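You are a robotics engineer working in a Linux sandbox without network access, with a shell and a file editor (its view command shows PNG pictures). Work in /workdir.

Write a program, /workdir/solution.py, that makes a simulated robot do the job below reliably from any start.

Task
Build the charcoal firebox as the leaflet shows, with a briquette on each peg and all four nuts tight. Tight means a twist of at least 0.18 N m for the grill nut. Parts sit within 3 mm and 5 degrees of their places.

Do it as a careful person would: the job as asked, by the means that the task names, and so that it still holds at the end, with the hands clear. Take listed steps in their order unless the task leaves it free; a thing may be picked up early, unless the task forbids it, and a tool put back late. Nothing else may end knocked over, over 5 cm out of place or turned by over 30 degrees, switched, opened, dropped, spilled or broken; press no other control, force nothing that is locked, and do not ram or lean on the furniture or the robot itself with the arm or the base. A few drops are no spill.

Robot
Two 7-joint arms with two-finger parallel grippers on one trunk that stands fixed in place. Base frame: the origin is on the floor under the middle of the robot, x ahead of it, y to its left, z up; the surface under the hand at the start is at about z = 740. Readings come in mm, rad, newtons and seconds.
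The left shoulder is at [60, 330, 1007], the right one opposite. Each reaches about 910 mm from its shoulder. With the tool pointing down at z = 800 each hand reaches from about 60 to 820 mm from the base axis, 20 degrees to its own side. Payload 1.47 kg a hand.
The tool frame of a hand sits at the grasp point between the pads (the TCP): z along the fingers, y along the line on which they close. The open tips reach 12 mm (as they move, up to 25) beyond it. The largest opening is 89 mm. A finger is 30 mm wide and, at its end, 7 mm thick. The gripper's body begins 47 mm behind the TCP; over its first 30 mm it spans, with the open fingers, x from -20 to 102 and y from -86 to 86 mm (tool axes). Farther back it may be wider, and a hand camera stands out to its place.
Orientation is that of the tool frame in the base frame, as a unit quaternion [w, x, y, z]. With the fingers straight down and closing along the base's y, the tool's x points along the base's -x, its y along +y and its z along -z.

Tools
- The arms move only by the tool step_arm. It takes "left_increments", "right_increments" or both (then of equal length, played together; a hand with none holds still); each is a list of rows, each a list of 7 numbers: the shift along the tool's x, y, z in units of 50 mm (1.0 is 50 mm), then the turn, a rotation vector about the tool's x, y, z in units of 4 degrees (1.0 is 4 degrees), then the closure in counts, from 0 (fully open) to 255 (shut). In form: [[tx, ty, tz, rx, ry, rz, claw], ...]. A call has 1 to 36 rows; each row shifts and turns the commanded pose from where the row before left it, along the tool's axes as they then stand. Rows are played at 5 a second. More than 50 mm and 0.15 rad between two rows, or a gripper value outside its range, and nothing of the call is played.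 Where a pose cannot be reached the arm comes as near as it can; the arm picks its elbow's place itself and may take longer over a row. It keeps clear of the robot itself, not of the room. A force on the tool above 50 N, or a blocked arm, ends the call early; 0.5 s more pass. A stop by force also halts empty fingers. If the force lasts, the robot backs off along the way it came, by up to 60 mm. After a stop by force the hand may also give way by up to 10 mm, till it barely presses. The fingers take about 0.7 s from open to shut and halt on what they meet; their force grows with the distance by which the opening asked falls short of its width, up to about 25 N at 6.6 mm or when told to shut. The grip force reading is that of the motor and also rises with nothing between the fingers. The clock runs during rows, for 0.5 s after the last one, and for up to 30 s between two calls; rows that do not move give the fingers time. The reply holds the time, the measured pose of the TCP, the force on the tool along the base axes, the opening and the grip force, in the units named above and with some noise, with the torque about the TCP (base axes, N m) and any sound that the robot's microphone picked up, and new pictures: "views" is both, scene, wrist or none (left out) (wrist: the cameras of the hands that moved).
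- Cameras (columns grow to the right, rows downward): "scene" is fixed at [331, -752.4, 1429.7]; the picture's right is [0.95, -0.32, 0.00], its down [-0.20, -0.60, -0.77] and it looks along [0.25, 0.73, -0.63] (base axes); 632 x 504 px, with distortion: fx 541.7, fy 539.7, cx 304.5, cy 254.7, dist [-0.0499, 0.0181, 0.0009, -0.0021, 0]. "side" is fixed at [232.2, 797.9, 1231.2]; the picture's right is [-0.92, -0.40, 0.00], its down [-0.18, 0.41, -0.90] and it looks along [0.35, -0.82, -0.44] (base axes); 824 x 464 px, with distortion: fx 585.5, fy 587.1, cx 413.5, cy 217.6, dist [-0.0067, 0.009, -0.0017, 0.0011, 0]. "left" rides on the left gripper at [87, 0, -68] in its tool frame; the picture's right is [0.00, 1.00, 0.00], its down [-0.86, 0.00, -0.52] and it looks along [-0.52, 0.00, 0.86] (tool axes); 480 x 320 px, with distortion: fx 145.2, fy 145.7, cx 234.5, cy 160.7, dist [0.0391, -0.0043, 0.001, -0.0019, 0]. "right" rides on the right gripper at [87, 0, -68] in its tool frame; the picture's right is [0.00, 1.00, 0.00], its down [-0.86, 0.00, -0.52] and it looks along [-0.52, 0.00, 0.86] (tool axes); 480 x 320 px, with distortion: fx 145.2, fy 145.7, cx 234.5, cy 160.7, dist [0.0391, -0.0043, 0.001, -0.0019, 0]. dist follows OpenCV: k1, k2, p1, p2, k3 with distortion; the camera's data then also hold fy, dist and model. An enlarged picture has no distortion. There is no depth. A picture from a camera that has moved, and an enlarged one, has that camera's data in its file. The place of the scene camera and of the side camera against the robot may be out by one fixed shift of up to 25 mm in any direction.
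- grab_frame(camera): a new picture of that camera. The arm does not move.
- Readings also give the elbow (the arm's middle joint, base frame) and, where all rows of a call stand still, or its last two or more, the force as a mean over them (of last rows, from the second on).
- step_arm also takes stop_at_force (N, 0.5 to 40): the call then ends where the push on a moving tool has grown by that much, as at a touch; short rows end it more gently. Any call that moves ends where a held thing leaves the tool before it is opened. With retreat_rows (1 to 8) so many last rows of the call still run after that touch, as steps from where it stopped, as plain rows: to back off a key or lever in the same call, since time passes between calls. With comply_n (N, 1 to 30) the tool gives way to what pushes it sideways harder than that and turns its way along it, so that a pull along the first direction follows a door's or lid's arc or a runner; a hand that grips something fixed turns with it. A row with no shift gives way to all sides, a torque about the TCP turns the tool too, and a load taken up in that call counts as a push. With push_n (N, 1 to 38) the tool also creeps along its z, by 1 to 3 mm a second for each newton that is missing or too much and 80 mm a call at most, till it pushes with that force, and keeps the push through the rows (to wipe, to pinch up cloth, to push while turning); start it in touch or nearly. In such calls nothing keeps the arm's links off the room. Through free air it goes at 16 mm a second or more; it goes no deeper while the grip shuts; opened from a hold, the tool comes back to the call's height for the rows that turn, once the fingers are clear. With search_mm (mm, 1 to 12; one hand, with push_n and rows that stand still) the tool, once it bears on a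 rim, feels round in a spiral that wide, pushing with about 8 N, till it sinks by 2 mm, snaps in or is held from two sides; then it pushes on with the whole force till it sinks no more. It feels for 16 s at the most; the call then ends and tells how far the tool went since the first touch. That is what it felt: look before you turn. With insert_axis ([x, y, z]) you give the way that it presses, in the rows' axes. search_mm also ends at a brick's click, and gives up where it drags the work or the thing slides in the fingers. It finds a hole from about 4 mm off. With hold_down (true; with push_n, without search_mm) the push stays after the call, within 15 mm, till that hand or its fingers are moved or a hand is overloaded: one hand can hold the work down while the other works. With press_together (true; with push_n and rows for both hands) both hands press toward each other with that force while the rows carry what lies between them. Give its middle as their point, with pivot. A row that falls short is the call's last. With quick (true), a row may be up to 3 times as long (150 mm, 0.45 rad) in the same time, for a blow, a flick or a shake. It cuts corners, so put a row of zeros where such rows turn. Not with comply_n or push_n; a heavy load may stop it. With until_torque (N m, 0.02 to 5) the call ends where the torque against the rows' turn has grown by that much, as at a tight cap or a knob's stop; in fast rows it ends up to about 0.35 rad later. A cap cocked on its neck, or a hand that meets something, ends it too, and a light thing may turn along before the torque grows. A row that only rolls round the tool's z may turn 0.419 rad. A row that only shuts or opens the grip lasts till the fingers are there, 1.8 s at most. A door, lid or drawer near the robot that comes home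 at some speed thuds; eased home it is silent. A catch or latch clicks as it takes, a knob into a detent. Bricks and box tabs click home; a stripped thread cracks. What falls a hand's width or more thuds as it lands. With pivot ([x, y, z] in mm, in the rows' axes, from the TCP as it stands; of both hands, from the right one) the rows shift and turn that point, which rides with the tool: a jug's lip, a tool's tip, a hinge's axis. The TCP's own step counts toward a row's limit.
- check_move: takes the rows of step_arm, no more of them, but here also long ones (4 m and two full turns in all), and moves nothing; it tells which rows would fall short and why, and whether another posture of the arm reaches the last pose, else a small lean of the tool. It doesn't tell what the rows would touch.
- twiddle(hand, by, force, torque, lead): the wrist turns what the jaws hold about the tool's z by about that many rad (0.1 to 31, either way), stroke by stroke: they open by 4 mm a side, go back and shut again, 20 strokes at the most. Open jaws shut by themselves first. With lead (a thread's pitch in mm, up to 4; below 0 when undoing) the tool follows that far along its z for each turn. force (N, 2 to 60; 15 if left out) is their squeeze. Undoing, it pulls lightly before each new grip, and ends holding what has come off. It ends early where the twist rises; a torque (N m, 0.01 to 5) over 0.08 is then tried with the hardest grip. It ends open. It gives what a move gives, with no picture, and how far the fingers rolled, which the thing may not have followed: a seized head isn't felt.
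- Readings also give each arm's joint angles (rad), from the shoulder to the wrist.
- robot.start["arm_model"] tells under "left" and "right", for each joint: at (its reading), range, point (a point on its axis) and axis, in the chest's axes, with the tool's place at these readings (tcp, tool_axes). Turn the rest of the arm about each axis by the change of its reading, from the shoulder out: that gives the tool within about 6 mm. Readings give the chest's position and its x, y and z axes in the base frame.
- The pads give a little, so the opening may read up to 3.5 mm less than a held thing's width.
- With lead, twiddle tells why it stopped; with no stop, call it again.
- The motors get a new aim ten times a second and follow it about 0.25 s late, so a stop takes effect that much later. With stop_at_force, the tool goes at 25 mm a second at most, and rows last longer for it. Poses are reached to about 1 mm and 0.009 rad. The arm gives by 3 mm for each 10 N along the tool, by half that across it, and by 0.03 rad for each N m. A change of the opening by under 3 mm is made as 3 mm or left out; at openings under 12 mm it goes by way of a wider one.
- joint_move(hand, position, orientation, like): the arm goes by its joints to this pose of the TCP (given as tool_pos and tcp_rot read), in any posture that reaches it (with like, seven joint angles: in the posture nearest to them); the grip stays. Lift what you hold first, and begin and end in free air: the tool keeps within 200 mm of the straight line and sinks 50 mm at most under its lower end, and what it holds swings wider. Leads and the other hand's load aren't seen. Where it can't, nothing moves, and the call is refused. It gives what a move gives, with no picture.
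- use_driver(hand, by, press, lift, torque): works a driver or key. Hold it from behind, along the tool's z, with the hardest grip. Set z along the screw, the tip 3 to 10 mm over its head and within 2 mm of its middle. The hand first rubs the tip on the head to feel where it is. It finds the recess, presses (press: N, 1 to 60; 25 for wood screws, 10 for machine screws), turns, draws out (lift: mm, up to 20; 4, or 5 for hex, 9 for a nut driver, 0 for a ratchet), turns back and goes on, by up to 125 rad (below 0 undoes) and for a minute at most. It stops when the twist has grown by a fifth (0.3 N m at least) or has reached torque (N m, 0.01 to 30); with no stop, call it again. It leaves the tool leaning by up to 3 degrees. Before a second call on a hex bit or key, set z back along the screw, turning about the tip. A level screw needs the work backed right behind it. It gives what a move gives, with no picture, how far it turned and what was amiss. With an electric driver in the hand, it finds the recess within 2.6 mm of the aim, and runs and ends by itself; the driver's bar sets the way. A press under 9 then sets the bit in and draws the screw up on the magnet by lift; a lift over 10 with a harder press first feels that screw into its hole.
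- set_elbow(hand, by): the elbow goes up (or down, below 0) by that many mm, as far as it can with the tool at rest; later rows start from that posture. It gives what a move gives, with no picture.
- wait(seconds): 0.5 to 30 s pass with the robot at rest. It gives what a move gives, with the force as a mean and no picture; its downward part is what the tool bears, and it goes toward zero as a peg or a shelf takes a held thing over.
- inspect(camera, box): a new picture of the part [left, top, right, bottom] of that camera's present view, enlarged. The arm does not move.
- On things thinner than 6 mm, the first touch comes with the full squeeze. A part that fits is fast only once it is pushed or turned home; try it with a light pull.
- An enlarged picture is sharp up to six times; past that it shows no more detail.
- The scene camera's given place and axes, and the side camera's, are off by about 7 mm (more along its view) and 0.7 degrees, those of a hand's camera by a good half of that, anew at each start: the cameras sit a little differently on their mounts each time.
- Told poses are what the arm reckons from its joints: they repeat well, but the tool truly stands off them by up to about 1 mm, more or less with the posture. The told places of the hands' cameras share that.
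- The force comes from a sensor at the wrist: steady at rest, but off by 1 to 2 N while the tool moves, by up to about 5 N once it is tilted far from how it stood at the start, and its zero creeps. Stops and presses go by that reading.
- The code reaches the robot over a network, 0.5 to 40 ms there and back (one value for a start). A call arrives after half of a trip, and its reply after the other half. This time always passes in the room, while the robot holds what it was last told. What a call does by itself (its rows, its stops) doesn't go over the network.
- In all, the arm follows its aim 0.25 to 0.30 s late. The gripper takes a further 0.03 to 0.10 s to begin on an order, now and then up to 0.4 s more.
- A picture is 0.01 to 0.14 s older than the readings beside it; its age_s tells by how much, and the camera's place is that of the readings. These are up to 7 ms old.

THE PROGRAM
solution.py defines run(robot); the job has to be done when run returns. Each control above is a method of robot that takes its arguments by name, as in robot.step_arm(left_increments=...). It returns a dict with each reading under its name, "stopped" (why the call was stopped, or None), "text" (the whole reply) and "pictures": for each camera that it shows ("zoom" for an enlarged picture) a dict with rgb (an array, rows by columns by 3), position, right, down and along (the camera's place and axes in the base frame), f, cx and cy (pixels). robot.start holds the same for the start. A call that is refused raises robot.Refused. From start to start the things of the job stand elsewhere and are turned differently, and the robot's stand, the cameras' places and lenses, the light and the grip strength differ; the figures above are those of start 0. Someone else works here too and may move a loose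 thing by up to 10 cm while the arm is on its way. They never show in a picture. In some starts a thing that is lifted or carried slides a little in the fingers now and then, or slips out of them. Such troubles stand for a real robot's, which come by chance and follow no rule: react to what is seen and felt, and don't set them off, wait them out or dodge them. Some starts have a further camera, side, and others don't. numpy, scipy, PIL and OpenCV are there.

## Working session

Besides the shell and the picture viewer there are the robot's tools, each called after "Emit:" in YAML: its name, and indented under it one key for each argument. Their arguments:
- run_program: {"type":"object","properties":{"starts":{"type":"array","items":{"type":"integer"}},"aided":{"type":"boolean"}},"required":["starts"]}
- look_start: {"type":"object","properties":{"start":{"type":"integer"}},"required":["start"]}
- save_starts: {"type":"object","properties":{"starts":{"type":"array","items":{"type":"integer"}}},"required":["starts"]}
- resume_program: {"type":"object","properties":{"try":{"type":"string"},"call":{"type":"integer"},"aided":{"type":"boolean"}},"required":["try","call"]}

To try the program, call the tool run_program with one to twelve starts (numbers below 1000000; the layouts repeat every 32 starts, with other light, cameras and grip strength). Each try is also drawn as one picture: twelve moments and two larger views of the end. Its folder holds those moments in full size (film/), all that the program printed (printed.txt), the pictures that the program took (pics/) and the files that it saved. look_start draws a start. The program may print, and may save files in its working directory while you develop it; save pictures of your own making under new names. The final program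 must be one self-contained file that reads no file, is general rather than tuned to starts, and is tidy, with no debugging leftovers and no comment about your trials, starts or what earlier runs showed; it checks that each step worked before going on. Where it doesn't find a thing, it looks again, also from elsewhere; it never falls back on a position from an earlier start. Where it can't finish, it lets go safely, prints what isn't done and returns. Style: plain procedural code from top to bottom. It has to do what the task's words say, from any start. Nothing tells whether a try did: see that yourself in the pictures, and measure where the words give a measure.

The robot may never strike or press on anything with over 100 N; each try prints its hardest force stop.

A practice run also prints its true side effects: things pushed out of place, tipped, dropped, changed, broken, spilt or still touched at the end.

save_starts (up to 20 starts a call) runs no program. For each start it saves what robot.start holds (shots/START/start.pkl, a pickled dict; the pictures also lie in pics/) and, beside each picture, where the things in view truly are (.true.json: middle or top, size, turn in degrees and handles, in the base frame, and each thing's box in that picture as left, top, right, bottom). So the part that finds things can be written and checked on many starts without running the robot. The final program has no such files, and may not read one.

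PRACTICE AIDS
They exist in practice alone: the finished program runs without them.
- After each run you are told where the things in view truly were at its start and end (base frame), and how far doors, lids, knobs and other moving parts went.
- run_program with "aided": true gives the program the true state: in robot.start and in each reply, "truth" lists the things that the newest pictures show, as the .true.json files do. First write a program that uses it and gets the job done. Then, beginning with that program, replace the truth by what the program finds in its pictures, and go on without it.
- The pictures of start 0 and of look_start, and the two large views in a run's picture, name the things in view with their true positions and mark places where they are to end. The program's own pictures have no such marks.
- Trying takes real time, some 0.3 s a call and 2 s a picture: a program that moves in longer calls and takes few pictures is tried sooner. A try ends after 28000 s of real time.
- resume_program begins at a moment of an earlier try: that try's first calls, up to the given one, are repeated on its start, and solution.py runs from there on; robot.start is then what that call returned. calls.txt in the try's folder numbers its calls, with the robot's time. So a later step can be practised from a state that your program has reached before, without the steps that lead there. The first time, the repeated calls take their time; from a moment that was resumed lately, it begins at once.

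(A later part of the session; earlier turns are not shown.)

```bash
cd /workdir && cat src/85_* dev/dbg.py dev/lib.py dev/ed.py dev/go.sh dev/build.sh dev/lg.sh; cat dev/t7.py
```

```text
# ---------------------------------------------------------------- the job

STATIONS = [((470, 470), (480, -90)), ((730, 450), (740, -100)), ((730, 180), (760, -370)), ((470, 180), (480, -370))]
SURVEYS = [(vec(0, 0), 1140.0), (vec(-70, 60), 1100.0), (vec(-30, -70), 1170.0)]
HANDY = 525.0   # with the hearth so far ahead, a hand that points straight down reaches all of it
MOVABLE = ("ash pan", "grate", "briquette", "slide", "nut")


def survey(aside, height):
    """Pictures of the whole table."""
    return [picture for spots in STATIONS for picture in look_down(dict(zip(HANDS, aside + spots)), height)]


def calibrate(overview):
    """Finds how the cameras sit on the hands, from the hearth seen at three turns of each wrist."""
    base, pictures = hearth(), []
    base["pose"] = facing_robot(base)
    for hand, side in zip(HANDS, (1, -1)):
        for azimuth, slant, yaw in ((90, 28, 90), (180, 10, 180), (180, 35, 270)):
            pictures += views_of(hand, base, [direction(azimuth * side, slant)], 300, frame(R=downward(yaw * side)))
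    fit([base], [ON_LEVEL], pictures, (16, 12, 8, 6, 4, 2.5, 1.5, 1), mounts=True)
    fit([base], [ON_LEVEL], pictures + overview, (3, 2, 1.5, 1, 1), mounts=True)
    say("calibrate", [round(support(base, [p]), 2) for p in pictures], fmt(base["pose"]), [fmt(m) for m in MOUNT.values()])
    return pictures


def take_stock():
    """Looks the table over, from other places again where need be, and finds what stands on it."""
    for aside, height in SURVEYS:
        THINGS.clear()
        MOUNT.update({hand: frame() for hand in HANDS})
        overview = survey(aside, height)
        find_table(overview)
        find_clutter(overview)
        if not find("hearth", overview, at_once=1):
            continue
        close_ups = calibrate(overview)
        if min(support(hearth(), [picture]) for picture in close_ups) < 0.3:
            continue
        find_rack(overview)
        for name in SLOTS:
            find_in_rack(name, overview)
        find_board(overview)
        if named("rack") and named("grill"):
            fixed = named("hearth") + named("rack") + named("board")
            fit(fixed, [ON_LEVEL] * len(fixed), close_ups + overview, (3, 2, 1.5, 1, 1), mounts=True)
            for name in MOVABLE:
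                find_parts(name, overview)
            return
    raise Trouble("the hearth, the rack and the grill were not all to be seen")


def look_around(name, spot):
    """Looks for a part of this kind around the spot where one was."""
    hand = "left" if spot[1] > 40 else "right"
    make_room(hand, spot)
    pictures = [p for aside in ((-70, 50), (-10, -50), (50, 40)) for p in look_down({hand: spot[:2] + aside}, 1070.0)]
    say("look around", name, spot); keep("around", pictures, name)
    return find_parts(name, pictures)


def look_everywhere(name):
    for aside, height in SURVEYS:
        pictures = survey(aside, height)
        say("look everywhere", name); keep("everywhere", pictures, name)
        if find_parts(name, pictures):
            return
    raise Trouble(f"no {name} is to be found")


def move(part, goals):
    """One pick and place that brings the part to one of the goals, or to a stop on the way there."""
    try:
        plan = next_move(part, goals)
        hand = plan["hand"] if plan else "left" if centre(part)[1] > 0 else "right"
        pictures = examine(hand, part, plan["start"] @ plan["way"]["taking"] if plan else None)
        plan = next_move(part, goals, [hand])
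        if not plan:
            raise Trouble(f"no hand gets at the {part['name']}")
        say("plan", part["name"], plan["hand"], round(plan["cost"], 1), plan["opening"], fmt(plan["start"] @ plan["way"]["taking"] @ frame(R=DOWN)), plan["goal"]["base"]["name"], fmt(plan["goal"]["pose"] @ plan["way"]["holding"] @ frame(R=DOWN)))
        take(part, plan, pictures)
        deliver(plan["hand"], plan["goal"])
    except Lost as trouble:
        print(f"Looking again: {trouble}.")
        forget(part)
        if not look_around(part["name"], centre(part)):
            look_everywhere(part["name"])
    except Trouble as trouble:
        print(f"Trying again: {trouble}.")
        for hand in list(HELD):
            put_back(hand)


def standing_in(zone, parts):
    return [part for part in parts if distances(apply(part["pose"], part["cloud"]), zone["solids"]).min() < 0]


def zone_around(points, margin):
    """The space over these points and so far around them."""
    rim = cv2.convexHull((points[:, None, :2] + polygon(margin, 8)).reshape(-1, 2).astype(np.float32))[:, 0]
    return {"pose": frame(), **kind(prism(rim.astype(float), TABLE - 10, TABLE + 100, ""), spacing=50.0)}


def clear_away(zone, names):
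    """Sets the loose parts of these kinds that lie in the zone down elsewhere."""
    for _ in range(8):
        blocking = standing_in(zone, loose(*names))
        if not blocking:
            return
        part = blocking[0]
        move(part, [o for _, options in stopovers(part, [zone]) for o in options if o["base"] is TABLE_TOP])
    raise Trouble("what lies in the way could not be moved")


def free_pull():
    """The longest useful shift of the hearth toward the robot that leaves the boards and the cloth alone."""
    outline, fixed = corners(hearth()), named("rack") + named("board") + named("cloth")
    for pull, aside in itertools.product(np.arange(centre(hearth())[0] - HANDY, 20, -10), (0, 12, -12, 24, -24)):
        shift = vec(-pull, aside, 0)
        if not standing_in(zone_around(np.r_[outline + 0.1 * shift, outline + shift], 5.0), fixed):
            return shift
    return None


def draw_hearth_near():
    """Slides a hearth that stands too far off toward the robot, by its near rim."""
    base = hearth()
    pinches = [way["holding"] for way in grips(14, ALONG, (0, -48.5, 26), both_ways(0, 6), (0,))]
    for _ in range(3):
        shift = free_pull()
        if shift is None:
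            return
        clear_away(zone_around(np.r_[corners(base), corners(base) + shift], 20.0), MOVABLE)
        costs = [(sum(strain(hand, shifted(base["pose"] @ pinch, s), HOVER) for s in (0, shift)), hand, pinch)
                 for hand in HANDS for pinch in pinches]
        _, hand, pinch = min(costs, key=lambda choice: choice[0])
        make_room(hand, centre(base), centre(base) + shift)
        set_opening(hand, 14)
        travel({hand: shifted(base["pose"] @ pinch, 90 * UP)})
        if locate(base, [], [photo_of(hand, corners(base))], hand):
            travel({hand: shifted(base["pose"] @ pinch, 12 * UP)})
            adjust(hand, shifted(base["pose"] @ pinch, 7 * UP), within=1.0)
            feel(hand, shifted(base["pose"] @ pinch, -2 * UP), 1.0, 3)
            shut(hand)
            start = tool(hand)
            say("pinch", opening(hand), force(hand), fmt(inverse(base["pose"]) @ start))
            feel(hand, shifted(start, shift + 0.5 * UP), 5.0, 25)
            say("drawn", opening(hand), force(hand))
            base["pose"] = shifted(base["pose"], (tool(hand) - start)[:3, 3] * (1, 1, 0))
            set_opening(hand, 14)
            back_off(hand, 90)
            if locate(base, [], [photo_of(hand, corners(base))], hand):
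                continue
        find_firebox_again(hand)


def install(name, place):
    """Brings a part of this kind to its place on the hearth, the nearest first."""
    if name == "slide":
        for stand in named("slide's stand"):
            clear_away(zone_around(corners(stand), 18.0), ("briquette", "nut"))
    for _ in range(9):
        if not loose(name):
            look_everywhere(name)
        parts = sorted(loose(name), key=lambda part: centre(part)[0])
        goals = options_at(parts[0], hearth(), place, ENTRY[name] + APPROACH)
        part = next((part for part in parts if next_move(part, goals)), parts[0])
        move(part, goals)
        if "place" in part:
            return part
    raise Trouble(f"the {name} would not go to its place")


def clear_hands():
    """Sets down what a hand still holds, and takes both hands away."""
    for hand, step in itertools.product(HANDS, (put_back, lay_down)):
        try:
            if hand in HELD:
                step(hand)
        except Trouble as trouble:
            print(f"While letting go: {trouble}.")
    for hand in HANDS:
        try:
            park(hand)
        except Trouble:
            back_off(hand, 120)


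def run(robot):
    chest = vec(*robot.start["chest position"])
    LINK.update(robot=robot, left=chest + (60, 330, 0), right=chest + (60, -330, 0), lenses=robot.start["pictures"])
    READING.update(robot.start)
    CLAW.update(left=0.0, right=0.0)
    done = 0
    try:
        take_stock()
        draw_hearth_near()
        for name, place in STEPS:
            part = install(name, place)
            if name == "nut":
                tighten(part)
            done += 1
        print("The firebox is built and its four nuts are tight.")
    except Trouble as trouble:
        print(f"Stopped, as {trouble}. Not done: {', '.join(name for name, _ in STEPS[done:])}.")
    clear_hands()


import pickle, time, traceback, builtins
np.set_printoptions(precision=2,suppress=True,linewidth=200,legacy='1.25')
COUNT=[0]
_command=command
def command(name,**a):
    COUNT[0]+=1
    r=_command(name,**a)
    if r.get('stopped') and 'as much as was asked' not in r['stopped'] and 'twist' not in r['stopped']: say('STOPPED',name,r['stopped'][:200])
    extra=[l for l in r.get('text','').split('\n') if l and not l.startswith(('t:','left_','right_','chest','stopped','fingers rolled','strokes','left joints allow','right joints allow','stops so far'))] if name!='inspect' else []
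    if extra: say('TEXT',' / '.join(extra)[:260])
    return r
def say(*a):
    with open('log.txt','a') as f: builtins.print('%4d %6.1f'%(COUNT[0],READING.get('t',0)),*a,file=f)
def print(*a): builtins.print(*a); say('PRINT',*a)
def fmt(T): return '%s tilt %.1f yaw %.1f'%(np.round(T[:3,3],1),angle_between(T[:3,2],UP),heading((turn(-swing(UP,T[:3,2]))@T[:3,:3])[:,0]))
def show(tag,pictures,parts,skip=()):
    ims=[]; keep=list(THINGS); THINGS[:]=without(THINGS,*skip)
    for p in pictures:
        im=(255*(p['rgb'][...,::-1]/255.)**.6).astype(np.uint8).copy()
        for part in parts:
            e=visible_edges(part,p,blockers_of(part,p,parts))
            for u in project(p,apply(part['pose'],e[:,:3])):
                cv2.circle(im,tuple(np.round(u*16).astype(int)),9,(0,255,0) if part['colour']=='red' else (0,0,255),-1,cv2.LINE_AA,4)
        ims.append(im)
    THINGS[:]=keep
    cv2.imwrite('v%04d_%s.jpg'%(COUNT[0],tag),np.hstack(ims),[1,88])
_IDS={id(v):(n,k) for n,m in KINDS.items() for k,v in m.items() if k in ('edges','solids','corners','cloud','shape','alike') and type(v) is not tuple or k=='shape'}
class _P(pickle.Pickler):
    def persistent_id(self,o): return _IDS.get(id(o))
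class _U(pickle.Unpickler):
    def persistent_load(self,i): return KINDS[i[0]][i[1]]
def slim(o):
    if isinstance(o,dict) and 'rgb' in o: return {k:v for k,v in o.items() if k not in ('soft','maps','colours')}
    if isinstance(o,(list,tuple)): return type(o)(slim(v) for v in o)
    if isinstance(o,dict) and "pose" not in o: return {k:slim(v) for k,v in o.items()}
    return o
def save(path,a=()):
    _P(open(path,'wb')).dump(dict(args=slim(a),THINGS=THINGS,HELD=HELD,MOUNT=MOUNT,READING=READING,WOOD=WOOD,CLAW=CLAW,ON_TABLE=ON_TABLE,count=COUNT[0],lenses={h:{q:LINK['lenses'][h][q] for q in ('f','cx','cy')} for h in HANDS}))
def dump(tag): save('state_%04d.pkl'%COUNT[0]); say('STATE',tag)
def keep(tag,*a): save('case_%04d_%s.pkl'%(COUNT[0],tag),a)
def restore(path):
    D=_U(open(path,'rb')).load()
    for t in D['THINGS']:
        if t['name'] in KINDS: t.update(KINDS[t['name']])
    THINGS[:]=D['THINGS']; MOUNT.update(D['MOUNT']); CLAW.update(D['CLAW']); HELD.update(D['HELD']); WOOD.update(D['WOOD']); ON_TABLE[:]=D['ON_TABLE']; COUNT[0]=D['count']
    LINK['lenses']=D.get('lenses',{h:{'f':145.2,'cx':234.5,'cy':160.7} for h in HANDS})
def recorded(f):
    def g(*a,**k):
        keep(f.__name__,*a); return f(*a,**k)
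    return g
for _n in ('locate','check_grip','refit','find_table','calibrate'): globals()[_n]=recorded(globals()[_n])
_take_stock,_draw,_install,_tighten,_run,_move=take_stock,draw_hearth_near,install,tighten,run,move
class Enough(Exception): pass
def take_stock():
    if RESUME: restore(RESUME)
    else:
        _take_stock(); dump('stock'); say('THINGS',[(t['name'],np.round(centre(t)).astype(int).tolist()) for t in THINGS])
def draw_hearth_near():
    if not built(): _draw(); dump('drawn')
def install(name,place):
    for p in built():
        if p['name']==name and np.allclose(p['place'],place): return p
    if len(built())>=LAST: raise Enough()
    p=_install(name,place); dump(name); return p
def move(part,goals):
    if COUNT[0] and not glob.glob('state_%04d.pkl'%COUNT[0]): dump('before move')
    return _move(part,goals)
def tighten(nut):
    if not nut.get('tight'): _tighten(nut); nut['tight']=True; dump('tight')
import glob
def run(robot):
    robot.start.setdefault('pictures',{})
    try: _run(robot)
    except Enough: pass
    except Exception:
        say(traceback.format_exc()); keep('crash'); builtins.print(traceback.format_exc()[-300:])
import sys,glob,pickle,json,time
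sys.path.insert(0,'/workdir/dev')
from mos import mosaic
for _f in sorted(glob.glob("/workdir/src/*.py")): exec(compile(open(_f).read(),_f,'exec'))
np.set_printoptions(precision=2,suppress=True,linewidth=170)
def bright(rgb,g=0.6): return (255*(rgb[...,::-1]/255.)**g).astype(np.uint8)
def overlay(picture,parts,scale=1.0,label=None):
    im=cv2.resize(bright(picture['rgb']),None,fx=scale,fy=scale,interpolation=cv2.INTER_CUBIC)
    for part in parts:
        if not len(part['edges']): continue
        e=visible_edges(part,picture,blockers_of(part,picture,parts))
        for u in project(picture,apply(part['pose'],e[:,:3])):
            cv2.circle(im,tuple(np.round(((u+.5)*scale-.5)*16).astype(int)),9,(0,255,0) if part['colour']=='red' else (0,0,255),-1,cv2.LINE_AA,4)
    if label: cv2.putText(im,label,(3,14),0,0.45,(0,255,255),1)
    return im
SHOWN=[]
def say(*a): print(*a)
def show(ims,cols=3,out='/workdir/pics/a.png',skip=()):
    if isinstance(ims,str):
        keep=list(THINGS); THINGS[:]=without(THINGS,*skip); SHOWN.extend(overlay(p,out,label=ims) for p in cols); THINGS[:]=keep
    else: cv2.imwrite(out,mosaic(ims,cols))
def fmt(T): return '%s tilt %.1f yaw %.1f'%(np.round(T[:3,3],1),angle_between(T[:3,2],UP),heading((turn(-swing(UP,T[:3,2]))@T[:3,:3])[:,0]))
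LINK.update(left=vec(60,330,1007),right=vec(60,-330,1007))
NAMES={'cast iron hearth':'hearth','corner post':'post','draft slide':'slide','fire grate':'grate','hex briquette':'briquette'}
def surveys(): return sorted(glob.glob('/workdir/runs/009_*/survey.pkl')+glob.glob('/workdir/runs/010_*/survey.pkl'))
def load(f):
    D=pickle.load(open(f,'rb')); THINGS.clear()
    for h in HANDS: MOUNT[h]=frame()
    for p in D['survey']+D['cal']: developed(p)
    D['truth']=list({(t['name'],tuple(t['centre'])):dict(t,name=NAMES.get(t['name'],t['name'])) for t in D['truth']}.values())
    D['start']=f.split('start')[-1].split('/')[0]
    return D
def truthcal(D):
    H=[t for t in D['truth'] if t['name']=='hearth'][0]
    h=thing('hearth',frame((*H['centre'][:2],740),rot_z(H['yaw'])))
    for p in D['cal']+D['survey']: p['shift']=np.zeros(3)
    fit([h],[doubt((30,30,.5),(.1,.1,10))],D['cal'],(16,12,8,6,4,2.5,1.5,1,1),mounts=True)
    return h,H
def ortho(pics,z=748,step=2.0,box=(230,1000,-620,760)):
    x,y=np.meshgrid(np.arange(box[1],box[0],-step),np.arange(box[3],box[2],-step),indexing='ij')
    P=np.stack([x,y,np.full_like(x,z)],-1); best=np.full(x.shape,1e9); out=np.zeros(x.shape+(3,),np.uint8)
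    for p in pics:
        uv=project(p,P).astype(np.float32); d=np.linalg.norm(P[...,:2]-camera(p)[:2,3],axis=2); ok=inside(p,uv)&(d<best)
        out[ok]=cv2.remap(bright(p['rgb']),uv,None,cv2.INTER_LINEAR)[ok]; best[ok]=d[ok]
    return out
class _U(pickle.Unpickler):
    def persistent_load(self,i): return KINDS[i[0]][i[1]]
def keep(*a): pass
def case(f):
    D=_U(open(glob.glob(f if f[0] in './' else '/workdir/runs/'+f)[0],'rb')).load(); ON_TABLE[:]=D.get('ON_TABLE',True); THINGS[:]=D['THINGS']; HELD.clear(); HELD.update(D['HELD']); MOUNT.update(D['MOUNT']); READING.clear(); READING.update(D['READING']); WOOD.update(D['WOOD']); CLAW.update(D['CLAW']); LINK['lenses']=D['lenses']
    for t in THINGS:
        if t['name'] in KINDS: t.update(KINDS[t['name']])
    for a in D['args']:
        if isinstance(a,list):
            for p in a:
                if isinstance(p,dict) and 'rgb' in p: developed(p)
    return D['args']
import re
def sub(f,a,b):
    f=_f(f); s=open(f).read(); assert s.count(a)==1,(f,a,s.count(a)); open(f,'w').write(s.replace(a,b))
def _f(f):
    import glob; return glob.glob('/workdir/src/%s*'%f)[0]
def func(f,name,new):
    f=_f(f); s=open(f).read(); m=re.search(r'^def %s\(.*?(?=^\S|\Z)'%name,s,re.S|re.M); assert m,(f,name)
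    open(f,'w').write(s[:m.start()]+(new.strip('\n')+'\n\n\n' if new else '')+s[m.end():])
#!/bin/sh
# go.sh LAST [run call] : build a logged test that stops once LAST parts are in; with run+call it resumes there
cd /workdir; f=None
if [ -n "$2" ]; then d=$(ls -d runs/$2*); f=$(printf "'%s/state_%04d.pkl'" /workdir/$d $3); fi
echo "RESUME,LAST=$f,$1" > dev/cfg.py; dev/build.sh dev/dbg.py dev/cfg.py $EXTRA
#!/bin/sh
# build.sh [extra dev files...] : src + extras -> solution.py
cd /workdir && cat src/*.py "$@" > solution.py && python -c "
s=open('solution.py').read().rstrip('\n')+'\n'; open('solution.py','w').write(s); compile(s,'solution.py','exec'); print(s.count('\n'),'lines')"
#!/bin/sh
# lg.sh RUN_START [from] [to] [exclude]  (RUN_START like 030_start97 or 030*97)
grep -v "adjust\|feel .* None\|refine\|STATE\|THINGS${4:+\\|$4}" /workdir/runs/$1*/log.txt | awk -v a=${2:-0} -v b=${3:-99999} '!($1+0>0) || ($1>=a && $1<=b)' | sed 's/stopped in row.*tool got/STOP/; s/array//g; s/np.float64//g; s/  */ /g' | cut -c1-${W:-190} | head -${N:-60}
RESUME,FIRST,LAST='/workdir/runs/025_start26/state_0541.pkl',16,17
def run(robot):
    connect(robot)
    try:
        if RESUME: restore(RESUME)
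        else: get_ready(); dump('ready')
        for name,place in STEPS[FIRST:LAST]:
            install(name,place); dump(name)
    except Exception:
        say(traceback.format_exc()); recorded(crash)(); print(traceback.format_exc()[-100:])
```

View /workdir/start0/pics/000_scene.png

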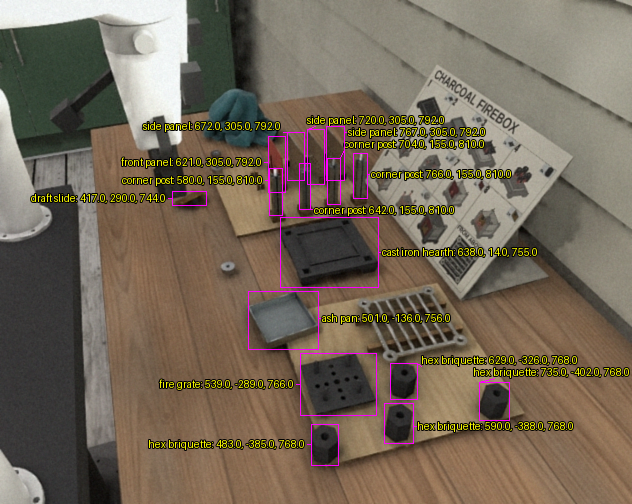

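```bash
cd /workdir && ls runs | tail -30; ls runs/030_start97 | head -30; cat dev/s3.py; nproc; free -g; cat dev/e2.py dev/e3.py; cat dev/t21.py
```

```text
011_start26
012_start26
013_start26
014_start26
015_start26
016_start26
017_start26
018_start26
019_start26
020_start26
021_start26
022_start26
023_start26
024_start26
025_start26
026_start26
027_start26
028_start26
029_start26
030_start100
030_start101
030_start102
030_start103
030_start96
030_start97
030_start98
030_start99
031_start98
032_start98
033_start98
calls.txt
case_0012_calibrate.pkl
case_0012_find_table.pkl
case_0029_locate.pkl
case_0037_locate.pkl
film
film.png
log.txt
pics
printed.txt
solution.py
state_0026.pkl
v0029_build.jpg
v0037_lost.jpg
from lib import *
def detect(D):
    S=D['survey']; ON_TABLE[:]=True; TRACE.clear()
    for p in S+D['cal']: p['shift']=np.zeros(3)
    t=time.time(); find_table(S); find_clutter(S); h=find('hearth',S,1,1)[0]; T=[time.time()-t]
    h['pose']=facing_robot(h); lv=doubt((30,30,.3),(.1,.1,10))
    fit([h],[lv],D['cal'],(16,12,8,6,4,2.5,1.5,1),mounts=True)
    fit([h],[lv],D['cal']+S,(3,2,1.5,1,1),mounts=True); m0={k:MOUNT[k].copy() for k in HANDS}
    t=time.time(); find_rack(S); find_board(S); big=named('hearth')+named('rack')+named('board')
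    fit(big,[lv]*len(big),D['cal']+S,(3,2,1.5,1,1),mounts=True); T.append(time.time()-t)
    for n,c in (('ash pan',1),('grate',1),('briquette',4),('slide',1),('nut',4)):
        t=time.time(); find(n,S,c); T.append(time.time()-t)
    return T
if __name__=='__main__':
  ims=[]
  sel=sys.argv[1:]
  for f in surveys():
    D=load(f)
    if sel and D['start'] not in sel: continue
    T=detect(D); out=[]
    for t in D['truth']:
        c=[p for p in named(t['name'])]
        if not c: out.append('MISSING '+t['name']); continue
        p=min(c,key=lambda p:np.linalg.norm(centre(p)-t['centre'])); e=np.linalg.norm(centre(p)-t['centre']); ti=angle_between(p['pose'][:3,2],UP)
        if t['name']=='briquette': ti=min(ti,180-ti)
        if e>3 or abs(ti-t['tilt'])>4: out.append('%s err %.1f tilt %.0f/%d'%(t['name'],e,ti,t['tilt']))
    print(D['start'],np.round(T,1),out,'nuts',[(int(centre(p)[2]),int(angle_between(p['pose'][:3,2],UP))) for p in named('nut')])
    print('   ',' '.join('%s%s %.2f/%.2f'%('' if any(p is q for q in THINGS) else '!',p['name'][:3],p['support'],p['share']) for p in TRACE if p['support']<.48 or not any(p is q for q in THINGS)))
    if sel: ims+=[overlay(p,THINGS) for p in D['survey']]
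  if ims: show(ims,4)
2
               total        used        free      shared  buff/cache   available
Mem:               3           0           3           0           0           3
Swap:              0           0           0
import sys; sys.path.insert(0,'/workdir/dev')
from lib import *
def say(*a): pass
import lib; lib.say=say
def behind(part,pictures):
    whole=firebox([part]); worths=[np.zeros(3)]; own=solids_of([part])
    for picture in pictures:
        edges=visible_edges(whole,picture,blockers_of(dict(whole,members=whole['members']+[part]),picture))
        edges=edges[hidden(apply(whole['pose'],edges[:,:3]),camera(picture)[:3,3],[(p+(0,0,0,0.3),c) for p,c in own])]
        if len(edges):
            seen,uv,across=outline(whole,picture,edges); worths.append(nearest_edges(picture,uv,across,grain(picture,seen))[1])
    w=np.concatenate(worths); return w.mean(),len(w)
res={}
for f in sorted(glob.glob('/workdir/runs/030_*/case_*_locate.pkl')):
    base,parts,pics,hand=case(f)
    if HELD or len(parts)!=1 or base['name']!='hearth' or ('start96' in f and int(f.split('case_')[1][:4])>220): continue
    locate(base,parts,pics,hand); p=parts[0]
    res.setdefault(p['name'],[[],[]])[0].append((round(support(p,pics),2),)+tuple(np.round(behind(p,pics),2)))
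    k=len(built()); p.update(place=STEPS[k][1],sits=inverse(base['pose'])@p['pose'])
    for n,pl in STEPS[k+1:k+3]:
        q=thing(n,base['pose']@pl); THINGS.append(q)
        if sum(len(visible_edges(q,pi,blockers_of(q,pi))) for pi in pics)>60:
            refine(q,doubt((1,1,.5),1),best_poses(q,[q['pose']],grid(.7,4,4,0),pics,.7),pics)
            res.setdefault(n,[[],[]])[1].append((round(support(q,pics),2),)+tuple(np.round(behind(q,pics),2)))
        forget(q)
for n,(a,b) in res.items():
    print(n); print('  present',' '.join('%.2f/%.2f(%d)'%x for x in a)); print('  absent ',' '.join('%.2f/%.2f(%d)'%x for x in b))
import sys; sys.path.insert(0,'/workdir/dev')
from lib import *
for f in sorted(glob.glob('/workdir/runs/030_*/state_002[5-9].pkl')):
    case(f); h=hearth(); 
    d=[round(distances(apply(h['pose'],h['cloud']),solids_of([t])).min()) for t in named('rack')+named('board')]
    r=named('rack')[0]; b=(named('board')+[r])[0]
    print(f.split('/')[3],fmt(h['pose']),d,'rack',fmt(inverse(r['pose'])@h['pose']),'board',fmt(inverse(r['pose'])@b['pose']),free_pull())
def quat(R):
    x,y,z,w=Rotation.from_matrix(R).as_quat(); return [w,x,y,z]
def post(tag,h): say(tag,np.array(READING[h+'_joint angles']),READING[h+'_elbow'],fmt(tool(h)@frame(R=DOWN)))
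def jm(h,T,like):
    try: r=command('joint_move',hand=h,position=list(map(float,T[:3,3])),orientation=list(map(float,quat(T[:3,:3]))),like=like); post('jm',h)
    except Trouble as t: say(t)
def chk(h,goal):
    rows=rows_along(tool(h),route(h,goal),255.); r=LINK['robot'].check_move(left_increments=rows); say('CHECK',{k:v for k,v in r.items() if k!='pictures' and not k.startswith(('left_','right_','chest'))})
def run(robot):
    chest = vec(*robot.start["chest position"])
    LINK.update(robot=robot, left=chest + (60, 330, 0), right=chest + (60, -330, 0), lenses=robot.start["pictures"])
    READING.update(robot.start); CLAW.update(left=0.0, right=0.0)
    _take_stock()
    h='left'; post('begin',h); park('right')
    travel({h:frame((503,-46,900),downward(141))}); post('go',h)
    travel({h:frame((582,210,940),downward(180))}); post('go',h)
    goal=frame((696.7,-4.8,888.5),rot_y(-8)@downward(-177.4))
    chk(h,goal)
    N=frame((560,300,1060),downward(180))
    travel({h:N}); post('neutral',h)
    jm(h,N,[-1.2,1.2,1.5,2.0,-1.2,1.5,0.5])
    chk(h,goal)
    jm(h,N,[0.06,0.1,0.0,1.5,0.0,1.4,0.0])
    chk(h,goal)
    for T in (shifted(goal,40*UP),frame((400,100,950),downward(150)),parking(h),frame((700,400,980),downward(90)),frame((400,0,950),downward(270)),shifted(goal,40*UP),parking(h),frame((550,500,950),downward(180)),shifted(goal,40*UP)):
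        try: travel({h:T})
        except Trouble as t: say(t)
        post('go',h)
    r=command('set_elbow',hand=h,by=300); post('elbow',h)
    travel({h:parking(h)}); post('park',h)
    r=command('set_elbow',hand=h,by=300); post('elbow',h)
```

```bash
cd /workdir && grep -h "STOPPED" runs/030_*/log.txt | sed 's/^ *[0-9]* *[0-9.]* //; s/[0-9]\+/N/g' | cut -c1-170 | sort | uniq -c | sort -rn | head; grep -h "TEXT" runs/030_*/log.txt | sed 's/^ *[0-9]* *[0-9.]* //; s/[0-9.]\+/N/g' | cut -c1-200 | sort | uniq -c | sort -rn | head -20
```

```text
     15 STOPPED step_arm stopped in row N (left hand): the force on the tool passed its limit at N N (the readings are from after the stop); the commanded pose is now the measure
     14 STOPPED step_arm stopped in row N (right hand): the held thing left the tool; the commanded pose is now the measured one
      6 STOPPED step_arm stopped in row N (left hand): the held thing left the tool; the commanded pose is now the measured one
      3 STOPPED step_arm stopped in row N (right hand): the force on the tool passed its limit at N N (the readings are from after the stop); the commanded pose is now the measur
      1 STOPPED step_arm stopped in row N (right hand): the arm was blocked (hand on something outside); the commanded pose is now the measured one
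    985 TEXT stops so far: N, the hardest at N N
     93 TEXT stops so far: N
     26 TEXT left hand out of reach, approached as far as the arm can: row N (row N: joint N at its end (N is at the shoulder); short by N mm and N rad)
     18 TEXT right hand out of reach, approached as far as the arm can: row N (row N: the arm would meet the robot's body; short by N mm and N rad) / stops so far: N, the hardest at N N
      5 TEXT right hand out of reach, approached as far as the arm can: row N (row N: joint N at its end (N is at the shoulder); short by N mm and N rad) / stops so far: N, the hardest at N N
```

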